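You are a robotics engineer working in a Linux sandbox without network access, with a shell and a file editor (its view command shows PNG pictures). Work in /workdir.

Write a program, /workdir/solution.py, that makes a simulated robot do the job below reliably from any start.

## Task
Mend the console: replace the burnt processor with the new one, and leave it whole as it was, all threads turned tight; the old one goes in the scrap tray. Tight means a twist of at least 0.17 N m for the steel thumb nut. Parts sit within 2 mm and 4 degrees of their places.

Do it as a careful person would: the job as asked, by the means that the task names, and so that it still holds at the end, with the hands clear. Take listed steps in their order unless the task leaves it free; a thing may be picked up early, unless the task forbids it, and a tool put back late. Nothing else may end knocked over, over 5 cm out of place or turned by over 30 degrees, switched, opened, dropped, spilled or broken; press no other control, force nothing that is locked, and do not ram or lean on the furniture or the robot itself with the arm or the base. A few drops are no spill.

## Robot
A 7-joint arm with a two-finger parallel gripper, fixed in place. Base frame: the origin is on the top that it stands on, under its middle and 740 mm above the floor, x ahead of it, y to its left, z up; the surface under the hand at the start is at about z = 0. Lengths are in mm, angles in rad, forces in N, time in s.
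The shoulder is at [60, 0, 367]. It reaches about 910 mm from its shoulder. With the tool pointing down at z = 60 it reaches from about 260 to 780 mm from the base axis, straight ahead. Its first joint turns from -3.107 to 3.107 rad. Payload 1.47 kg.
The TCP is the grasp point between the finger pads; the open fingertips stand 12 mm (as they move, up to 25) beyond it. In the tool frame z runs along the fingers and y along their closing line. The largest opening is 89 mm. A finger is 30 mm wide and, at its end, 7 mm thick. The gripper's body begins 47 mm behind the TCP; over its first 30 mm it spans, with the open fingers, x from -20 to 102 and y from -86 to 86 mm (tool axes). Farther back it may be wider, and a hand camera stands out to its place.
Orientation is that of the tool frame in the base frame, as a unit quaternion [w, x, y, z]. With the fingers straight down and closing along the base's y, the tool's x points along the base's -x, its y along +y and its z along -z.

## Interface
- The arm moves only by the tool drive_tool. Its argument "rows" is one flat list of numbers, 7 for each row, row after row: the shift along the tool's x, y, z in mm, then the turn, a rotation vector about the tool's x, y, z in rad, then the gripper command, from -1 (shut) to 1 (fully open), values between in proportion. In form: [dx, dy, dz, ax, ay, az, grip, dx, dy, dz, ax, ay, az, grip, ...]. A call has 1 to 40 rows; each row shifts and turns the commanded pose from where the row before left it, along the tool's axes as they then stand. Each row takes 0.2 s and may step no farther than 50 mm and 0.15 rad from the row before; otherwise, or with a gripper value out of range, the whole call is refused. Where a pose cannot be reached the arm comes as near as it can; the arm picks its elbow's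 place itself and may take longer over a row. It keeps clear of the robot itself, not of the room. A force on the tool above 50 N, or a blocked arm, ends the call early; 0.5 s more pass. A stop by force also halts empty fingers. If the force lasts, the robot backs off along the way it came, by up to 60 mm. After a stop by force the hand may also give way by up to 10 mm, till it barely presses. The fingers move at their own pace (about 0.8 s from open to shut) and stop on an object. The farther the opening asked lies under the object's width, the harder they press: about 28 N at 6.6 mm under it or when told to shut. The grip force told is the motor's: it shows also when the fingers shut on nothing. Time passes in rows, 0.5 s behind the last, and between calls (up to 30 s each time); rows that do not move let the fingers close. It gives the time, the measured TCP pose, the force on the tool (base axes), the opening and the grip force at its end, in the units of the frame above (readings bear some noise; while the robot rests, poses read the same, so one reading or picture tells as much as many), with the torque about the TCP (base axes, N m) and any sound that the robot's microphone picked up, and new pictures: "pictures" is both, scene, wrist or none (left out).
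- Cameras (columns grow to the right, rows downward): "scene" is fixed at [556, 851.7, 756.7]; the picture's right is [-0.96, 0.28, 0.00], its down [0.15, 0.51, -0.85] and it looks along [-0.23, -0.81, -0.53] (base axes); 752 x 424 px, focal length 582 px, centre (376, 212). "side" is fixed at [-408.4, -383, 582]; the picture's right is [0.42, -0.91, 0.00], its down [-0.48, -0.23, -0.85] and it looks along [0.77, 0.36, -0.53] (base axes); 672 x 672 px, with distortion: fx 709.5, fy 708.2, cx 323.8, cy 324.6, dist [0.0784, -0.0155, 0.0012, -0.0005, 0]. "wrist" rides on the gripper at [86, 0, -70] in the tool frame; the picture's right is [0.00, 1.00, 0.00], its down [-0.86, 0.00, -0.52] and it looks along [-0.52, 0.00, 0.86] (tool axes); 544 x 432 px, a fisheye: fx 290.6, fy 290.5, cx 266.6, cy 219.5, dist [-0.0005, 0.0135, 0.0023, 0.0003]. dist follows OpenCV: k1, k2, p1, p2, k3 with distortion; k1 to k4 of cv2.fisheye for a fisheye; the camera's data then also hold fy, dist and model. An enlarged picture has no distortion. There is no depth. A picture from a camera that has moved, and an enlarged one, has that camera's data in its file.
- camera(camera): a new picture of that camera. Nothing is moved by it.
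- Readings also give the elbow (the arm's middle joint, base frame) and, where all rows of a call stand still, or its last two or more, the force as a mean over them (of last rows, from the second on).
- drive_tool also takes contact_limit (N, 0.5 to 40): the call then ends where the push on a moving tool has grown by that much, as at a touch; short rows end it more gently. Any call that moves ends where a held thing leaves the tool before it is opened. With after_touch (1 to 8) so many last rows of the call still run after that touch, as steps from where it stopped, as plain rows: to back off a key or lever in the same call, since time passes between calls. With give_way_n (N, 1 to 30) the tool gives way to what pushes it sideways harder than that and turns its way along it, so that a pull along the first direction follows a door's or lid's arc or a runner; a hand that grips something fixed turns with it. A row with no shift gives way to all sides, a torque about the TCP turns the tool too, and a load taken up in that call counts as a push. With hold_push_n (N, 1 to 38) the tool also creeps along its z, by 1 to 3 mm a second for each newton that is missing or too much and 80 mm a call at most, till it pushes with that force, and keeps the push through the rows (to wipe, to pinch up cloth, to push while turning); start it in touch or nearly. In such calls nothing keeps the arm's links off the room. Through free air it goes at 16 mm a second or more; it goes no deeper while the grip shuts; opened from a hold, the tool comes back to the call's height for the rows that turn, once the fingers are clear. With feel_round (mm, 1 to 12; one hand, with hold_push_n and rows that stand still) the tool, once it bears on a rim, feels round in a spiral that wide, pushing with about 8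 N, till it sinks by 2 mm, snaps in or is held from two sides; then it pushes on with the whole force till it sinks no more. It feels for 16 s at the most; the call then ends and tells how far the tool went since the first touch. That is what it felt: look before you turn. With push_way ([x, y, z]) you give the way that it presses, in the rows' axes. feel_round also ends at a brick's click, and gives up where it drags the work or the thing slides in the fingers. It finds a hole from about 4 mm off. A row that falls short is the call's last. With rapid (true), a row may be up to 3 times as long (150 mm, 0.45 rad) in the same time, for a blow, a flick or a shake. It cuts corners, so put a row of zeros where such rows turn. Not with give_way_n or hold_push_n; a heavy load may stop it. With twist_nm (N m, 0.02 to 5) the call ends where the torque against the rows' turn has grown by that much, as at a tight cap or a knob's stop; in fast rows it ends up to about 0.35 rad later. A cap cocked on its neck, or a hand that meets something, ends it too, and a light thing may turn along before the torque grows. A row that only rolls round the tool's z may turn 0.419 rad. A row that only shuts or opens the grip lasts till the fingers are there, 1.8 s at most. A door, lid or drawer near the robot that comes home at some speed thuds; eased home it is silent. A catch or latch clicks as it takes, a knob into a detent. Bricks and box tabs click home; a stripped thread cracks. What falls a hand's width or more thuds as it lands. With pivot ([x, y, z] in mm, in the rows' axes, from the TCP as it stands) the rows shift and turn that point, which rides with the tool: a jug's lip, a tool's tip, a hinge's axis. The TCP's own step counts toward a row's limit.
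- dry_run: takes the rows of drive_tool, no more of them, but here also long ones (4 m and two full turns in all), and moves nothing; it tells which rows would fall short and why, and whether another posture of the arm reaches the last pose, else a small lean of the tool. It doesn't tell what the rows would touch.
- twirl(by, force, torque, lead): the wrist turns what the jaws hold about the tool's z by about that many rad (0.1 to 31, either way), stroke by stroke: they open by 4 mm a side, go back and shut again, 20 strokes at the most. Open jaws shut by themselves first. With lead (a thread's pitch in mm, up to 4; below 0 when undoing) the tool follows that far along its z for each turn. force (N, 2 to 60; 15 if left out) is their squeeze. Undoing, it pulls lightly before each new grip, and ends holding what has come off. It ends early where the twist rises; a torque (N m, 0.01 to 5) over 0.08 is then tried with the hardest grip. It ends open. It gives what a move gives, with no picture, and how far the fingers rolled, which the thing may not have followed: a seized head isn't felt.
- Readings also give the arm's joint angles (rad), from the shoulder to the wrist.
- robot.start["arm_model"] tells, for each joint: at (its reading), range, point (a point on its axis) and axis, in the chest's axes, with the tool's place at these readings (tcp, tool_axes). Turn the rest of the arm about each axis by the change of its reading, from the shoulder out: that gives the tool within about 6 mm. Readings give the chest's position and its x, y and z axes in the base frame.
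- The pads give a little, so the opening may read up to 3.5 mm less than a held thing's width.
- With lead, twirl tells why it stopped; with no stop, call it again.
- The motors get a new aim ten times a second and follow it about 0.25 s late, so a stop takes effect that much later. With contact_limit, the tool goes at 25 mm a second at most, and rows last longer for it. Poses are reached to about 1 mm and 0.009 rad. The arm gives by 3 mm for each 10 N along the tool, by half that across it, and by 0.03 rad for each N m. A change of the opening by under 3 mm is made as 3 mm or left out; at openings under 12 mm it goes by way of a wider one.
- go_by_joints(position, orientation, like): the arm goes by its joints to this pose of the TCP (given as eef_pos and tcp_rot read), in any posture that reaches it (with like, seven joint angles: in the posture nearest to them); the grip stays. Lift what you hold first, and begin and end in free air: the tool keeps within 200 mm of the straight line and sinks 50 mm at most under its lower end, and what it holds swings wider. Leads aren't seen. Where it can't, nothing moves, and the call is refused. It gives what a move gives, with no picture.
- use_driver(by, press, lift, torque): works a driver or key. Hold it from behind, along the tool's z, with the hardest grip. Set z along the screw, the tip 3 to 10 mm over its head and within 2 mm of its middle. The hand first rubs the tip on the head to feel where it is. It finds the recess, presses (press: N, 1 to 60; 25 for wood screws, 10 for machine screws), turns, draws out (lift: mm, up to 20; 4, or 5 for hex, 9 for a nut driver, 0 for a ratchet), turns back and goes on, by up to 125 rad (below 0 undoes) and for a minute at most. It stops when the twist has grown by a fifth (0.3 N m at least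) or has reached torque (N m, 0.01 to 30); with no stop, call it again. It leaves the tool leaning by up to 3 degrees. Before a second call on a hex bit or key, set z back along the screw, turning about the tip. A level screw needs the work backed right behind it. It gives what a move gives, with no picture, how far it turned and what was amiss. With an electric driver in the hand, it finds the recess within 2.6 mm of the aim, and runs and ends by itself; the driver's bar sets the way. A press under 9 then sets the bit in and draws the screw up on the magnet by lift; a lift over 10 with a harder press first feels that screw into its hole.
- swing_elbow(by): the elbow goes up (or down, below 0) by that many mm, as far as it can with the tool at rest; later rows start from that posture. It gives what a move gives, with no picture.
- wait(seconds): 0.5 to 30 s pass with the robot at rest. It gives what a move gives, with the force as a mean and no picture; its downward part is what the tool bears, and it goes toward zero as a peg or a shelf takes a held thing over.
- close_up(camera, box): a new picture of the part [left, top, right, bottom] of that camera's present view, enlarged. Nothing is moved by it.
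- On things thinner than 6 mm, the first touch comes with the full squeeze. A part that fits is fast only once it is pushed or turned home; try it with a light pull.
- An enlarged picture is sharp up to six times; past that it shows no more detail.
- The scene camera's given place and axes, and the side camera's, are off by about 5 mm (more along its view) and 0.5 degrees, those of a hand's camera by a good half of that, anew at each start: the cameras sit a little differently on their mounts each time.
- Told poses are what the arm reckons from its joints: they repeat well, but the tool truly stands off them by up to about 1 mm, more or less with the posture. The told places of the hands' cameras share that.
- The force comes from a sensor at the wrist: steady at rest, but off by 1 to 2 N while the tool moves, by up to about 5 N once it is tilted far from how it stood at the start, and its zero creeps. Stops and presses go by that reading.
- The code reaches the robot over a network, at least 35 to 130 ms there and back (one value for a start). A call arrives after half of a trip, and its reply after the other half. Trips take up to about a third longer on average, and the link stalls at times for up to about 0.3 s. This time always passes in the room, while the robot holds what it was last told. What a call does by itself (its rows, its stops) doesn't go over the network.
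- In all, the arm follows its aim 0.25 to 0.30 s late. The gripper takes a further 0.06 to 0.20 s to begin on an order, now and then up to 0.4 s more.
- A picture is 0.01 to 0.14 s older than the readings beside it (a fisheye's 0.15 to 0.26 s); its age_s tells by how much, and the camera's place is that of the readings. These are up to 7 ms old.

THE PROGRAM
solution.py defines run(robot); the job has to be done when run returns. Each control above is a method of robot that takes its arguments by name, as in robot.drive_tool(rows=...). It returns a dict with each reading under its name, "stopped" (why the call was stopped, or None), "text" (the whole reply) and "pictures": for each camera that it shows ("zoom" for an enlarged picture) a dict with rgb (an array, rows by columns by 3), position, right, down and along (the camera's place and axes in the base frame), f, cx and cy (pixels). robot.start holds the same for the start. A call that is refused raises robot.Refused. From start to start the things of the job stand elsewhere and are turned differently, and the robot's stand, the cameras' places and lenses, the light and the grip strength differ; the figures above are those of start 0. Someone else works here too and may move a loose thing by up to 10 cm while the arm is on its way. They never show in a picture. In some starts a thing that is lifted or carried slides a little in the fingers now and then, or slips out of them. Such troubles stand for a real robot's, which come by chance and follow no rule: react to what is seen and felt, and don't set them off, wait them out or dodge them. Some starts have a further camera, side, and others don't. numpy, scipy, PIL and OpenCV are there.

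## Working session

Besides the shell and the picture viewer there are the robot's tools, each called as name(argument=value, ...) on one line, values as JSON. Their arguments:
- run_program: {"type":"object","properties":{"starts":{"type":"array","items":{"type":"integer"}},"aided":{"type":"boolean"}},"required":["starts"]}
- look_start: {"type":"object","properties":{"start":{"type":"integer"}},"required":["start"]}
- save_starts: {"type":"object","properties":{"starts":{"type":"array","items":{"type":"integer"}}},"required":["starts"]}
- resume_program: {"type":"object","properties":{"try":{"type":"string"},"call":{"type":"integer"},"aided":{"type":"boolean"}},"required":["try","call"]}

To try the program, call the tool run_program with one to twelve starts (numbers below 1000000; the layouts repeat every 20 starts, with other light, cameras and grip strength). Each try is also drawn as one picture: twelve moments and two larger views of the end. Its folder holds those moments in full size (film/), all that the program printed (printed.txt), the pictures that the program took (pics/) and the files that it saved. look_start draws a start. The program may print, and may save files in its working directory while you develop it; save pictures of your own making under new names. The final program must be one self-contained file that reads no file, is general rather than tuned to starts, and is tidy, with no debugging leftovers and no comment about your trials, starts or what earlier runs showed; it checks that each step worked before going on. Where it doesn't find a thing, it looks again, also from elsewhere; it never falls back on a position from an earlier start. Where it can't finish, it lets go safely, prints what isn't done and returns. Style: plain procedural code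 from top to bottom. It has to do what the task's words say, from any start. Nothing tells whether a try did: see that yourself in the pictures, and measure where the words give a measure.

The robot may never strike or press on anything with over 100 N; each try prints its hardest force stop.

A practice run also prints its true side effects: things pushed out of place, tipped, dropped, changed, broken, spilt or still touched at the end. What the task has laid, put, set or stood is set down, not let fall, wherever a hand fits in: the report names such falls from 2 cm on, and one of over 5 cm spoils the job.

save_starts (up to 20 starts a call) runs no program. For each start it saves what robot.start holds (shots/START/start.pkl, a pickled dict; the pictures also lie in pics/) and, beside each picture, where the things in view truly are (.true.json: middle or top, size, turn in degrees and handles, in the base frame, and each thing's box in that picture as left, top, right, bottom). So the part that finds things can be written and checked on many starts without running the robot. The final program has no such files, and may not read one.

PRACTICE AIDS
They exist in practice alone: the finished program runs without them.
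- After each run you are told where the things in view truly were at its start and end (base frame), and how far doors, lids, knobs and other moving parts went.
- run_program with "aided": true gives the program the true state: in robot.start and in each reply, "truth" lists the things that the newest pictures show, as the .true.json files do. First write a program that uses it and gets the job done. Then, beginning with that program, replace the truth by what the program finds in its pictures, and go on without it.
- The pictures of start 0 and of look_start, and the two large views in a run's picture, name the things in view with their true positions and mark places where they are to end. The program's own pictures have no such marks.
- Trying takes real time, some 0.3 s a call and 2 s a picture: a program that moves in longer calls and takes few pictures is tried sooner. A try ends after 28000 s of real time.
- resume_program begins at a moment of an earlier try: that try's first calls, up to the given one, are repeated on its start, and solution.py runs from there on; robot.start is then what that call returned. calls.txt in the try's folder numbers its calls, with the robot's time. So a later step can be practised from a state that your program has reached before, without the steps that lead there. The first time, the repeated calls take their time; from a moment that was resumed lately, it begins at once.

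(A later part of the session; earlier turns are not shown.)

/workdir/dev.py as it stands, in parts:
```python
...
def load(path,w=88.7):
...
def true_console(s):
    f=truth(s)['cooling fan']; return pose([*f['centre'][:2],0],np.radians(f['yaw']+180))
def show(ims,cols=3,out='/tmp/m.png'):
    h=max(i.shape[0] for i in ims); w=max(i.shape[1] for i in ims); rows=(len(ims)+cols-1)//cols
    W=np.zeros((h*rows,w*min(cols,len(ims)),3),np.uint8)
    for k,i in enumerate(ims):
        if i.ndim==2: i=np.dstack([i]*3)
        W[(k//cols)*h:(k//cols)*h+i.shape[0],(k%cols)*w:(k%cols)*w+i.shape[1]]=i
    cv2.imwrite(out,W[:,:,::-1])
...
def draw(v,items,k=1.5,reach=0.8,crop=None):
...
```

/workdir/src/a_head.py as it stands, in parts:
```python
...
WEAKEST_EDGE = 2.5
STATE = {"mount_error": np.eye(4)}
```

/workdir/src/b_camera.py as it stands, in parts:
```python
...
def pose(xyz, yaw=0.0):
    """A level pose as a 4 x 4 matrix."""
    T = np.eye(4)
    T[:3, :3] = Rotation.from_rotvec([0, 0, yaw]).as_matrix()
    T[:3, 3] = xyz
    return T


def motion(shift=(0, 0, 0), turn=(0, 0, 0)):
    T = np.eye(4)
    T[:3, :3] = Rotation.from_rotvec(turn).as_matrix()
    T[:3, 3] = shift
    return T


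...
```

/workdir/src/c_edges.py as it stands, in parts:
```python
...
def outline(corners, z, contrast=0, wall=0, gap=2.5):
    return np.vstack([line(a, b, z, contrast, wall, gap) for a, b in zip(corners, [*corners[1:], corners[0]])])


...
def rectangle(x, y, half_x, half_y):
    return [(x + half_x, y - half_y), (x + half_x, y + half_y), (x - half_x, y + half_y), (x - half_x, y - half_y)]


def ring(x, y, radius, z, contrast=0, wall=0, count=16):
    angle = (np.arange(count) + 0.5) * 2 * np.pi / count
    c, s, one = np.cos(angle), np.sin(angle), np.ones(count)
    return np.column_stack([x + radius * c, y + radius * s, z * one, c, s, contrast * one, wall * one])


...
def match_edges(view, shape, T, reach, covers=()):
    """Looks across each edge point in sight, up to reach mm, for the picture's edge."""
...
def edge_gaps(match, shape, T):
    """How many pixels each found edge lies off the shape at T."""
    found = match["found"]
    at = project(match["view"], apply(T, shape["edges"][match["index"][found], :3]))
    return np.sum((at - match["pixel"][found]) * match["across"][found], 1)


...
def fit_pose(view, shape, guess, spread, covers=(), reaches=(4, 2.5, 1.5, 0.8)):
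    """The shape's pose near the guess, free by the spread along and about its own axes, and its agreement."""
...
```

View /tmp/m.png

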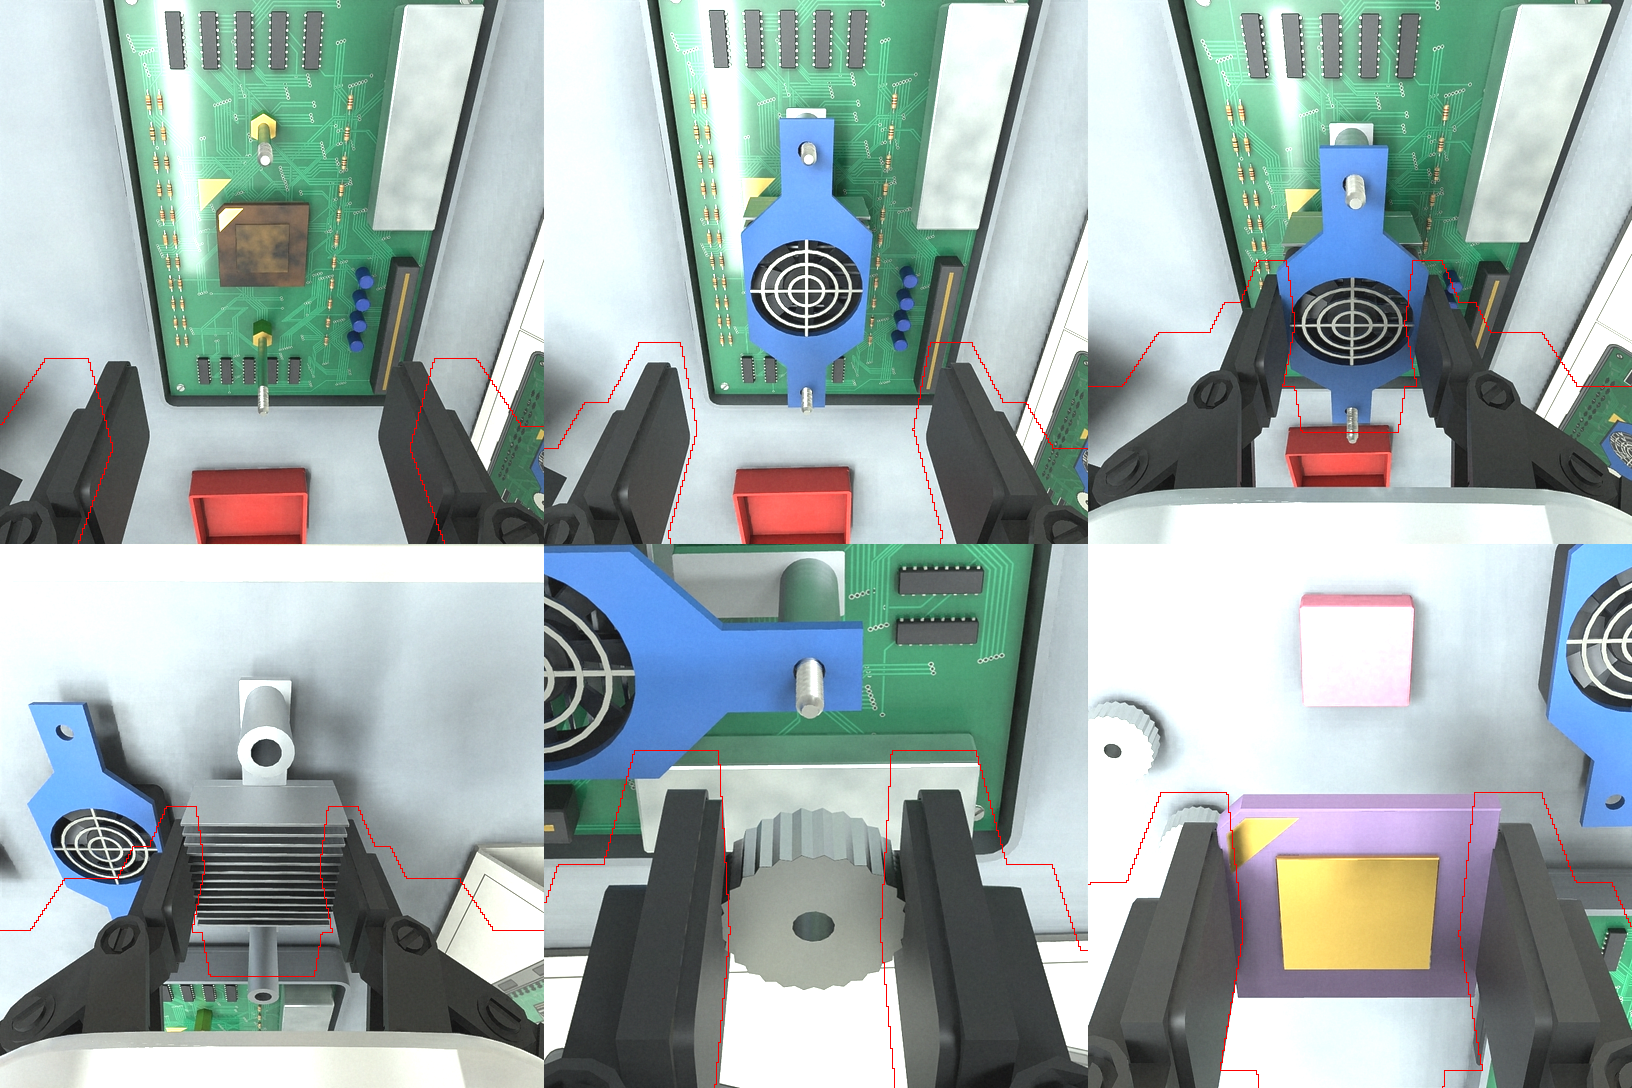

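```bash
cd /workdir && cat > src/d_shapes.py <<'E'
def tip_length(opening):
    """How far the fingertips stand beyond the TCP; they swing on links of 55 mm."""
    return np.sqrt(55 ** 2 - (opening / 2 - 8.9) ** 2) - 30.0


def hand_boxes(opening):
    """Boxes round the fingers and the gripper's body, in the tool frame."""
    y, z = opening / 2, tip_length(opening)
    right = np.array([[-16, 16, y - 0.5, y + 9, z - 22, z], [-16, 16, y - 0.5, y + 14, z - 40, z - 20],
                      [-17, 17, y - 0.5, y + 24, z - 60, z - 38], [-18, 18, y - 3, 90, -60, z - 54]])
    left = right[:, [0, 1, 3, 2, 4, 5]] * [1, 1, -1, -1, 1, 1]
    return np.vstack([right, left, [[-40, 36, -70, 70, -120, -56]]])
E
cat > dims.py <<'E'
exec(open('/workdir/dev.py').read())
_cnt={}; _k=[0]
def line(start,end,z,contrast=0,wall=0,gap=2.5):
    start, way = np.array(start, float), np.subtract(end, start)
    length = np.hypot(*way); _k[0]+=1
    count=_cnt.setdefault((_k[1],_k[0]),max(1,int(length/gap)))
    xy = start + np.outer((np.arange(count) + 1) / (count + 1), way)
    return np.hstack([xy, np.tile([z, way[1] / length, -way[0] / length, contrast, wall], (count, 1))])
def start(n): _k[:]=[0,n]
D=dict(board=14,rimz=22,rim_u=111,rim_v1=60,rim_v0=-88,brd_u=109,brd_v1=58,brd_v0=-86,
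 chip_u=88,chip_v=-20,chip_pitch=14,chip_l=10,chip_w=3.5,chip_z=17,tri_a=31,tri_b=15,tri_z=14.2,
 sh_u0=15,sh_u1=95,sh_v0=-78,sh_v1=-52,sh_z=32,st_u0=-91,st_u1=-19,st_v=-66,st_w=1.2,st_z=26,
 hex_r=6,hex_z=28,scr_u=103.5,scr_v1=52,scr_v0=-80,scr_r=2.7,scr_z=15.5,tip_r=1.5,
 fan_l=66,fan_e=9,fan_a=41,fan_b=25,fan_w=25,fan_t=3.5,fan_hole=3,fan_open=23,g1=7,g2=12.5,g3=18,gw=.6,gz=15,
 nut_r=12.2,nut_bore=2.7,nut_boss=3,
 sk_l=64,sk_e=8,sk_ez=4,sk_R=6.5,sk_r=3.5,sk_u=25.5,sk_v=26,sk_z=26,sk_w=.5,
 cpu_h=22,cpu_c=4.5,cpu_top=8,cpu_bot=3,lid=13,mk_a=20.5,mk_b=9.5,mk_c=17.5,mk_z=8.2,
 tray_o=45,tray_i=42,tray_z=22)
import os
if os.path.exists('/workdir/dims.json'): D.update(json.load(open('/workdir/dims.json')))
def sides(u0,u1,v0,v1,cut,z,c,gap):
    return np.vstack([line((u1,v0+cut),(u1,v1-cut),z,c,0,gap),line((u1-cut,v1),(u0+cut,v1),z,c,0,gap),line((u0,v1-cut),(u0,v0+cut),z,c,0,gap),line((u0+cut,v0),(u1-cut,v0),z,c,0,gap)])
def m_console(d):
    start('con'); g=lambda k:d[k]
    E=[sides(-g('rim_u'),g('rim_u'),g('rim_v0'),g('rim_v1'),8,g('rimz'),-1,5),sides(-g('brd_u'),g('brd_u'),g('brd_v0'),g('brd_v1'),8,g('board'),1,5)]
    B=[[-115,115,g('rim_v1'),64,0,g('rimz')],[-115,115,-92,g('rim_v0'),0,g('rimz')],[g('rim_u'),115,-92,64,0,g('rimz')],[-115,-g('rim_u'),-92,64,0,g('rimz')],
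       [g('sh_u0'),g('sh_u1'),g('sh_v0'),g('sh_v1'),14,g('sh_z')],[-96,-14,-72,-60,14,g('st_z')-.3]]
    for s in (1,-1):
        for i in range(5): E.append(outline(rectangle(s*g('chip_u'),g('chip_v')+i*g('chip_pitch'),g('chip_l'),g('chip_w')),g('chip_z'),-1,-1,2.2))
        for i in range(5): E.append(outline(rectangle(s*g('chip_u'),g('chip_v')+i*g('chip_pitch'),g('chip_l'),g('chip_w')),g('board'),-1,1,2.2))
        E.append(outline([(s*56+g('hex_r')*np.cos(a),g('hex_r')*np.sin(a)) for a in np.arange(6)*np.pi/3],g('hex_z'),1,0,1.5))
        E.append(ring(s*56,0,g('tip_r'),83,0,0,8))
        B.append([s*56-2.6,s*56+2.6,-2.6,2.6,14,82])
        for v in ('scr_v1','scr_v0'): E.append(ring(s*g('scr_u'),g(v),g('scr_r'),g('scr_z'),1,-1,10))
    E.append(outline([(g('tri_a'),g('tri_a')),(g('tri_b'),g('tri_a')),(g('tri_a'),g('tri_b'))],g('tri_z'),1,0,1.5))
    E.append(sides(g('sh_u0'),g('sh_u1'),g('sh_v0'),g('sh_v1'),1,g('sh_z'),1,3))
    E.append(sides(g('st_u0'),g('st_u1'),g('st_v')-g('st_w'),g('st_v')+g('st_w'),0,g('st_z'),1,4))
    return dict(edges=np.vstack(E),boxes=np.array(B,float))
def m_fan(d):
    start('fan'); g=lambda k:d[k]
    h=[(g('fan_l'),-g('fan_e')),(g('fan_l'),g('fan_e')),(g('fan_a'),g('fan_e')),(g('fan_b'),g('fan_w')),(-g('fan_b'),g('fan_w')),(-g('fan_a'),g('fan_e'))]
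    c=h+[(-x,-y) for x,y in h]
    E=[outline(c,15,0,-1,2),outline(c,15-g('fan_t'),0,1,2),ring(0,0,g('fan_open'),15,-1,0,32)]
    for s in (1,-1): E.append(ring(s*56,0,g('fan_hole'),15,0,0,12))
    for r in ('g1','g2','g3'): E+=[ring(0,0,g(r)+g('gw'),g('gz'),1,0,12),ring(0,0,g(r)-g('gw'),g('gz'),-1,0,12)]
    return dict(edges=np.vstack(E),boxes=np.array([[-66,66,-9,9,12,14.5],[-25,25,-25,25,12,14.5],[-33,33,-17,17,12,14.5]],float))
def m_nut(d):
    g=lambda k:d[k]
    return dict(edges=np.vstack([ring(0,0,g('nut_r'),13,0,0,48),ring(0,0,g('nut_r'),g('nut_boss'),0,1,48),ring(0,0,g('nut_bore'),13,-1,0,20)]),boxes=np.array([[-8.5,8.5,-8.5,8.5,0,13],[-11.5,11.5,-3.5,3.5,3,13],[-3.5,3.5,-11.5,11.5,3,13]],float))
def m_sink(d):
    start('sink'); g=lambda k:d[k]; E=[]; B=[[-26,26,-26,26,0,g('sk_z')-.3]]
    for s in (1,-1):
        E+=[ring(s*56,0,g('sk_R'),37,0,0,24),ring(s*56,0,g('sk_r'),37,-1,0,16)]
        E+=[line((s*26,-s*g('sk_e')),(s*g('sk_l'),-s*g('sk_e')),g('sk_ez')),line((s*g('sk_l'),-s*g('sk_e')),(s*g('sk_l'),s*g('sk_e')),g('sk_ez')),line((s*g('sk_l'),s*g('sk_e')),(s*26,s*g('sk_e')),g('sk_ez'))]
        B.append([s*56-6,s*56+6,-6,6,0,36.5])
    for u in np.linspace(-g('sk_u'),g('sk_u'),13):
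        E+=[line((u+g('sk_w'),-g('sk_v')),(u+g('sk_w'),g('sk_v')),g('sk_z'),1,0,8),line((u-g('sk_w'),g('sk_v')),(u-g('sk_w'),-g('sk_v')),g('sk_z'),1,0,8)]
    return dict(edges=np.vstack(E),boxes=np.array(B,float))
def m_cpu(d):
    start('cpu'); g=lambda k:d[k]; h,c=g('cpu_h'),g('cpu_c'); a,b,e=g('mk_a'),g('mk_b'),g('mk_c')
    body=[(h,-h),(h,h-c),(h-c,h),(-h,h),(-h,-h)]
    return dict(edges=np.vstack([outline(body,g('cpu_top'),0,-1,2),outline(body,g('cpu_bot'),0,1,2),outline(rectangle(0,0,g('lid'),g('lid')),9,0,0,2),outline([(a,b),(a,e),(e,a),(b,a)],g('mk_z'),1,0,1.2)]),boxes=np.array([[-22,22,-22,22,4,7.5]],float))
def m_tray(d):
    start('tray'); g=lambda k:d[k]; o,i=g('tray_o'),g('tray_i')
    return dict(edges=np.vstack([outline(rectangle(0,0,o,o),g('tray_z'),0,-1,4),outline(rectangle(0,0,o,o),0,0,1,4),outline(rectangle(0,0,i,i),g('tray_z'),-1,0,4)]),boxes=np.array([[-45,45,-45,45,0,3]],float))
MK=dict(console=m_console,fan=m_fan,nut=m_nut,sink=m_sink,cpu=m_cpu,tray=m_tray)
def shapes(d=None): return {k:f(d or D) for k,f in MK.items()}
E
cat > t1.py <<'E'
exec(open('dims.py').read())
S=shapes(); print({k:len(v['edges']) for k,v in S.items()})
C=true_console(0); ims=[]
for f in sorted(glob.glob('runs/007_start0/pics/*_zoom.png'))[1:]:
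    v=load(f); F=C@pose([0,0,55]); cov=[(S['fan']['boxes'],F),(S['sink']['boxes'],C@pose([0,0,29]))]+[(S['nut']['boxes'],C@pose([s*56,0,70])) for s in (1,-1)]
    t=time.time(); T,q=fit_pose(v,S['console'],C,[4,4,4,.01,.01,.02],cov); print(time.time()-t,q,np.round((np.linalg.inv(C)@T)[:3,3],2))
    Tf,q=fit_pose(v,S['fan'],T@pose([0,0,55]),[2,2,2,.01,.01,.02],cov[2:]); print(q,np.round((np.linalg.inv(T)@Tf)[:3,3],2))
    ims.append(draw(v,[(S['console'],T,cov),(S['fan'],Tf,cov[2:])]+[(S['nut'],T@pose([s*56,0,70])) for s in (1,-1)],1.6))
show(ims[1:],2)
E
python3 t1.py
```

```text
{'console': 985, 'fan': 448, 'nut': 116, 'sink': 308, 'cpu': 249, 'tray': 260}
0.06404757499694824 0.583916083916084 [-0.29  1.9   3.92]
0.8544600938967136 [-1.2   1.81 49.96]
0.06464982032775879 0.6556603773584906 [ 0.76 -1.27  3.72]
0.8190045248868778 [ 0.06 -1.86 50.16]
0.06601667404174805 0.5810147299509002 [-1.59 -0.25  4.68]
0.8755760368663594 [-0.08 -0.1  50.35]
```

View /tmp/m.png

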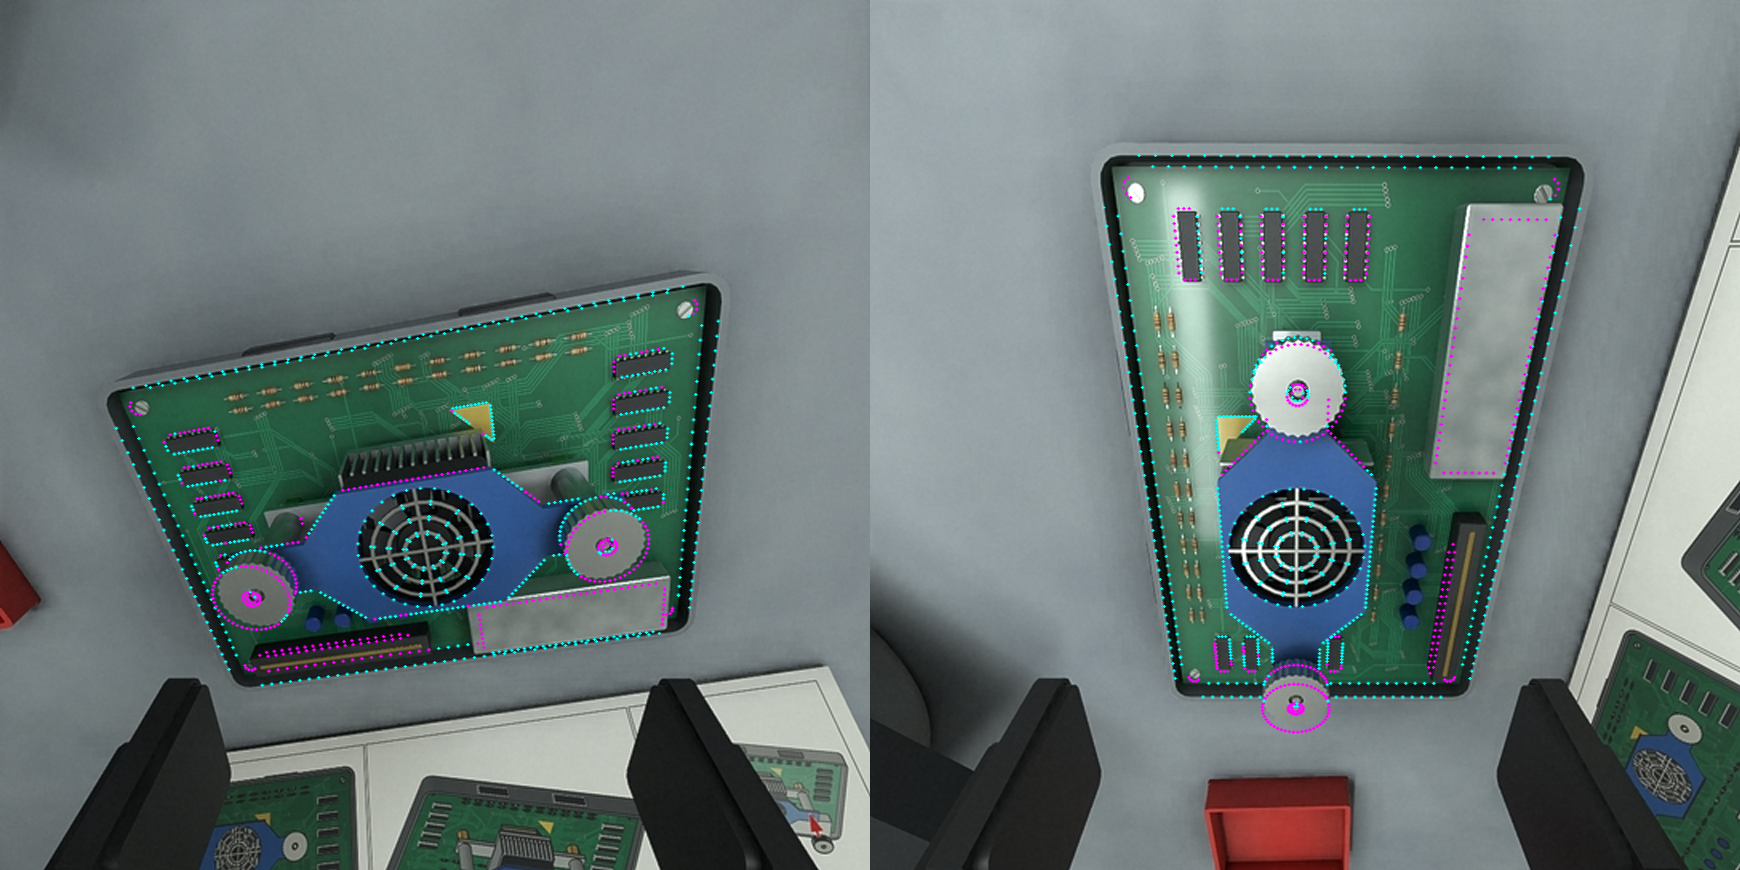

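```bash
cd /workdir && cat > ba.py <<'E'
exec(open('/workdir/dims.py').read())
import scipy.sparse as sp
from scipy.sparse.linalg import spsolve
P={}; SIG={}
def par(k,sig): 
    if k not in P: P[k]=np.zeros(len(sig)); SIG[k]=np.array(sig,float)
    return k
def M(k): return motion(P[k][:3],P[k][3:])
OBS=[]
def add(v,s,name,T0,keys,covers=lambda:[]):
    # pose = T0 @ M(k1) @ off1 @ M(k2)...
    if 'keys' not in v: v['keys']=[par(('mount',s),[3,3,3,.006,.006,.006]),par(('view',v['path']),[.25,.25,.25,.0006,.0006,.0006])]
    o=dict(v=v,name=name,T0=T0,keys=keys,covers=covers); OBS.append(o); return o
def opose(o):
    T=o['T0']
    for k in o['keys']: T=T@(k if isinstance(k,np.ndarray) else M(k))
    return T
def setcam(v): STATE['mount_error']=M(v['keys'][0])@M(v['keys'][1])
def res(o,S): setcam(o['v']); return edge_gaps(o['m'],S[o['name']],opose(o))
def solve(reaches,free,sig=3):
    D0=dict(D)
    for reach in reaches:
        S=shapes()
        for o in OBS: setcam(o['v']); o['m']=match_edges(o['v'],S[o['name']],opose(o),reach,o['covers']())
        for it in range(2):
            S=shapes(); col={}; n=len(free)
            for k in P: col[k]=n; n+=len(P[k])
            Sd=[shapes({**D,k:D[k]+.01}) for k in free]
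            H=np.zeros((n,n)); g=np.zeros(n); allr=[]
            for o in OBS:
                r=res(o,S); allr.append(r)
                if len(r)==0: continue
                J=[];idx=[]
                for i,k in enumerate(free):
                    if not np.array_equal(Sd[i][o['name']]['edges'],S[o['name']]['edges']): J.append((res(o,Sd[i])-r)/.01); idx.append(i)
                for k in o['v']['keys']+[k for k in o['keys'] if not isinstance(k,np.ndarray)]:
                    for j in range(len(P[k])):
                        if SIG[k][j]<1e-5: continue
                        e=SIG[k][j]*1e-3; P[k][j]+=e; J.append((res(o,S)-r)/e); P[k][j]-=e; idx.append(col[k]+j)
                J=np.array(J).T; sc=max(.3,np.median(np.abs(r)),reach/2 if reach>1.6 else 0); w=1/(1+(r/(2*sc))**2)**2/(3*sc)**2
                H[np.ix_(idx,idx)]+=J.T@(J*w[:,None]); g[idx]+=J.T@(w*r)
            x=np.r_[[D[k]-D0[k] for k in free],np.concatenate([P[k] for k in P])]; pr=1/np.r_[[sig]*len(free),np.concatenate([SIG[k] for k in P])]**2
            A=H+np.diag(pr); sc=1/np.sqrt(np.diag(A)); Ai=np.linalg.inv(A*sc*sc[:,None])*sc*sc[:,None]; dx=-Ai@(g+pr*x)
            for i,k in enumerate(free): D[k]+=dx[i]
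            for k in P: P[k]+=dx[col[k]:col[k]+len(P[k])]
        r=np.concatenate(allr); print(reach,len(r),sum(len(o['m']['index']) for o in OBS),round(np.median(np.abs(r)),3))
    print(' '.join(f'{k}={D[k]:.2f}±{np.sqrt(Ai[i,i]):.2f}' for i,k in enumerate(free)))
LEVEL=[3,3,1e-6,1e-6,1e-6,.02]
def assembled(s,files):
    C=true_console(s); kc=par(('con',s),LEVEL); kf=par(('fan',s),[.5,.5,1e-6,1e-6,1e-6,.01]); S=shapes()
    for f in files:
        v=load(f); cc=lambda:C@M(kc)
        nuts=lambda:[(S['nut']['boxes'],cc()@pose([k*56,0,70])) for k in (1,-1)]
        add(v,s,'console',C,[kc],lambda:nuts()+[(S['fan']['boxes'],cc()@pose([0,0,55])),(S['sink']['boxes'],cc()@pose([0,0,29]))])
        add(v,s,'fan',C,[kc,pose([0,0,55]),kf],nuts)
        for k in (1,-1): add(v,s,'nut',C,[kc,pose([k*56,0,70]),par(('nut',s,k),[.15,.15,.3,1e-6,1e-6,1e-6])])
def drawobs(v,k=1.5,crop=None):
    S=shapes(); setcam(v); return draw(v,[(S[o['name']],opose(o),o['covers']()) for o in OBS if o['v'] is v],k,crop=crop)
E
cat > t1.py <<'E'
exec(open('ba.py').read())
D.update(board=18,rimz=26,chip_z=21,tri_z=18.2,sh_z=34,st_z=28,st_v=-70,sh_u1=99,sh_v1=-50,sh_u0=13,scr_u=101,scr_v1=50,scr_v0=-78,scr_z=19,chip_w=3.2)
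for s in (0,1,3,4,5,6,13,16): assembled(s,sorted(glob.glob(f'runs/007_start{s}/pics/*_zoom.png'))[:4])
t=time.time()
free=[k for k in D if k.split('_')[0] in('board','rimz','rim','brd','chip','tri','sh','st','scr','fan','g1','g2','g3','gw','gz','nut')]
solve([5,4],[]); solve([4,3,2,1.5,1,.7,.7],free); print(time.time()-t)
for k in P:
    if k[0]=='mount': print(k,np.round(P[k][:3],2),np.round(P[k][3:]*1000,1),np.round(P[('con',k[1])][[0,1]],2),np.round(P[('fan',k[1])][[0,1]],2))
json.dump(D,open('dims.json','w'))
show([drawobs(OBS[i]['v'],1.6) for i in (8,12)],2)
E
python3 t1.py
```

```text
5 30141 31978 0.912
4 30796 32001 0.518

4 30800 32011 0.214
3 31078 32071 0.203
2 30592 32068 0.186
1.5 30394 32103 0.162
1 30245 32083 0.151
0.7 30177 32057 0.148
0.7 30063 32000 0.145
board=16.44±0.08 rimz=24.24±0.07 rim_u=111.89±0.07 rim_v1=60.93±0.05 rim_v0=-88.86±0.06 brd_u=109.97±0.07 brd_v1=59.02±0.05 brd_v0=-87.06±0.06 chip_u=87.96±0.05 chip_v=-20.00±0.04 chip_pitch=14.00±0.01 chip_l=10.38±0.03 chip_w=2.95±0.02 chip_z=18.93±0.08 tri_a=31.11±0.04 tri_b=14.84±0.08 tri_z=16.37±0.18 sh_u0=10.16±0.05 sh_u1=99.76±0.07 sh_v0=-82.10±0.07 sh_v1=-52.35±0.05 sh_z=29.20±0.09 st_u0=-91.01±3.00 st_u1=-19.01±3.00 st_v=-71.64±0.06 st_w=3.49±0.03 st_z=28.45±0.11 scr_u=103.00±0.08 scr_v1=51.97±0.07 scr_v0=-79.96±0.10 scr_r=2.44±0.06 scr_z=17.42±0.17 fan_l=66.41±0.09 fan_e=9.06±0.04 fan_a=40.04±0.06 fan_b=25.13±0.05 fan_w=25.09±0.02 fan_t=1.22±0.11 fan_hole=3.00±3.00 fan_open=22.74±0.02 g1=6.95±0.02 g2=12.44±0.02 g3=17.91±0.02 gw=0.87±0.01 gz=14.92±0.05 nut_r=12.21±0.01 nut_bore=2.73±0.02 nut_boss=4.30±0.06
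23.8444983959198
('mount', 0) [-1.01 -2.36 -1.47] [-1.1  0.8  0.6] [0.31 0.46] [-0.02 -0.01]
('mount', 1) [-0.69 -1.31 -1.73] [-2.2 -0.6  0.2] [0.49 0.52] [ 0.12 -0.07]
('mount', 3) [ 1.25  1.61 -1.64] [-0.1  0.4 -0.6] [1.   0.05] [ 0.05 -0.08]
('mount', 4) [-1.83  0.43 -2.3 ] [2.3 0.6 1.3] [ 0.19 -1.06] [0.   0.01]
('mount', 5) [ 0.24 -0.4   2.  ] [-0.8  1.9  1.5] [-1.19 -0.37] [ 0.03 -0.04]
('mount', 6) [ 0.14 -0.89 -0.99] [-5.1  4.6  3.1] [-0.5   0.07] [-0.01 -0.04]
('mount', 13) [2.09 2.49 0.08] [4.2 1.3 0.1] [ 0.77 -0.59] [0.11 0.05]
('mount', 16) [-2.14  0.35 -0.61] [-5.8  3.   2.8] [0.78 0.85] [ 0.08 -0.  ]
```

View /tmp/m.png

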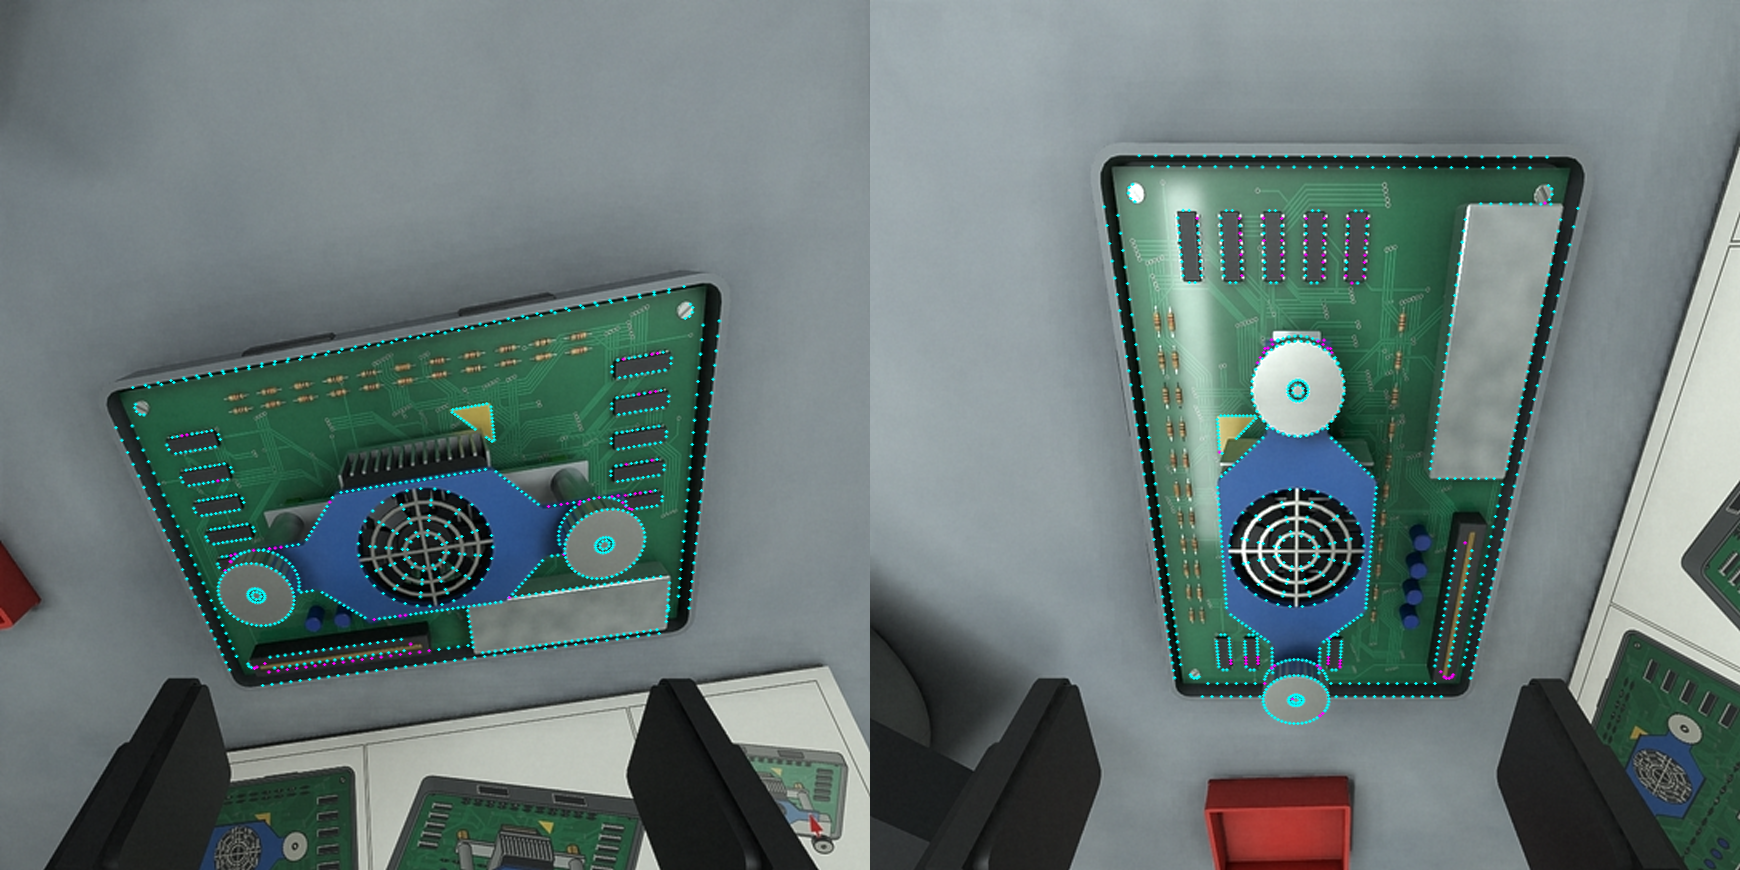

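```bash
cd /workdir && cat > t1.py <<'E'
exec(open('dims.py').read())
STATE['mount_error']=motion([-1.01,-2.36,-1.47],[-.0011,.0008,.0006])
ims=[]
for a in (('005',92,68),('005',119,68),('006',154,68),('006',162,68),('004',42,40),('006',156,60)):
    v=pic(*a); ims.append(v['rgb']); print(a,np.round(v['tool'][:3,3],1))
show(ims,3)
E
python3 t1.py; grep -h -A12 -i "at its end\|at the end" runs/006_start0/*.txt | head -5; ls runs/006_start0 runs/006_start0/pics | head -20
```

```text
('005', 92, 68) [447.2  34.6 150.8]
('005', 119, 68) [503.2  -9.7 150. ]
('006', 154, 68) [ 137.2 -308.3  130.1]
('006', 162, 68) [380.5  87.6 130.1]
('004', 42, 40) [292.9  76.2  60.3]
('006', 156, 60) [ 319.7 -136.4  130.3]
runs/006_start0:
calls.txt
film
film.png
pics
printed.txt
solution.py

runs/006_start0/pics:
126_wrist.json
126_wrist.png
139_zoom.json
139_zoom.png
140_zoom.json
140_zoom.png
147_zoom.json
147_zoom.png
152_zoom.json
152_zoom.png
153_wrist.json
```

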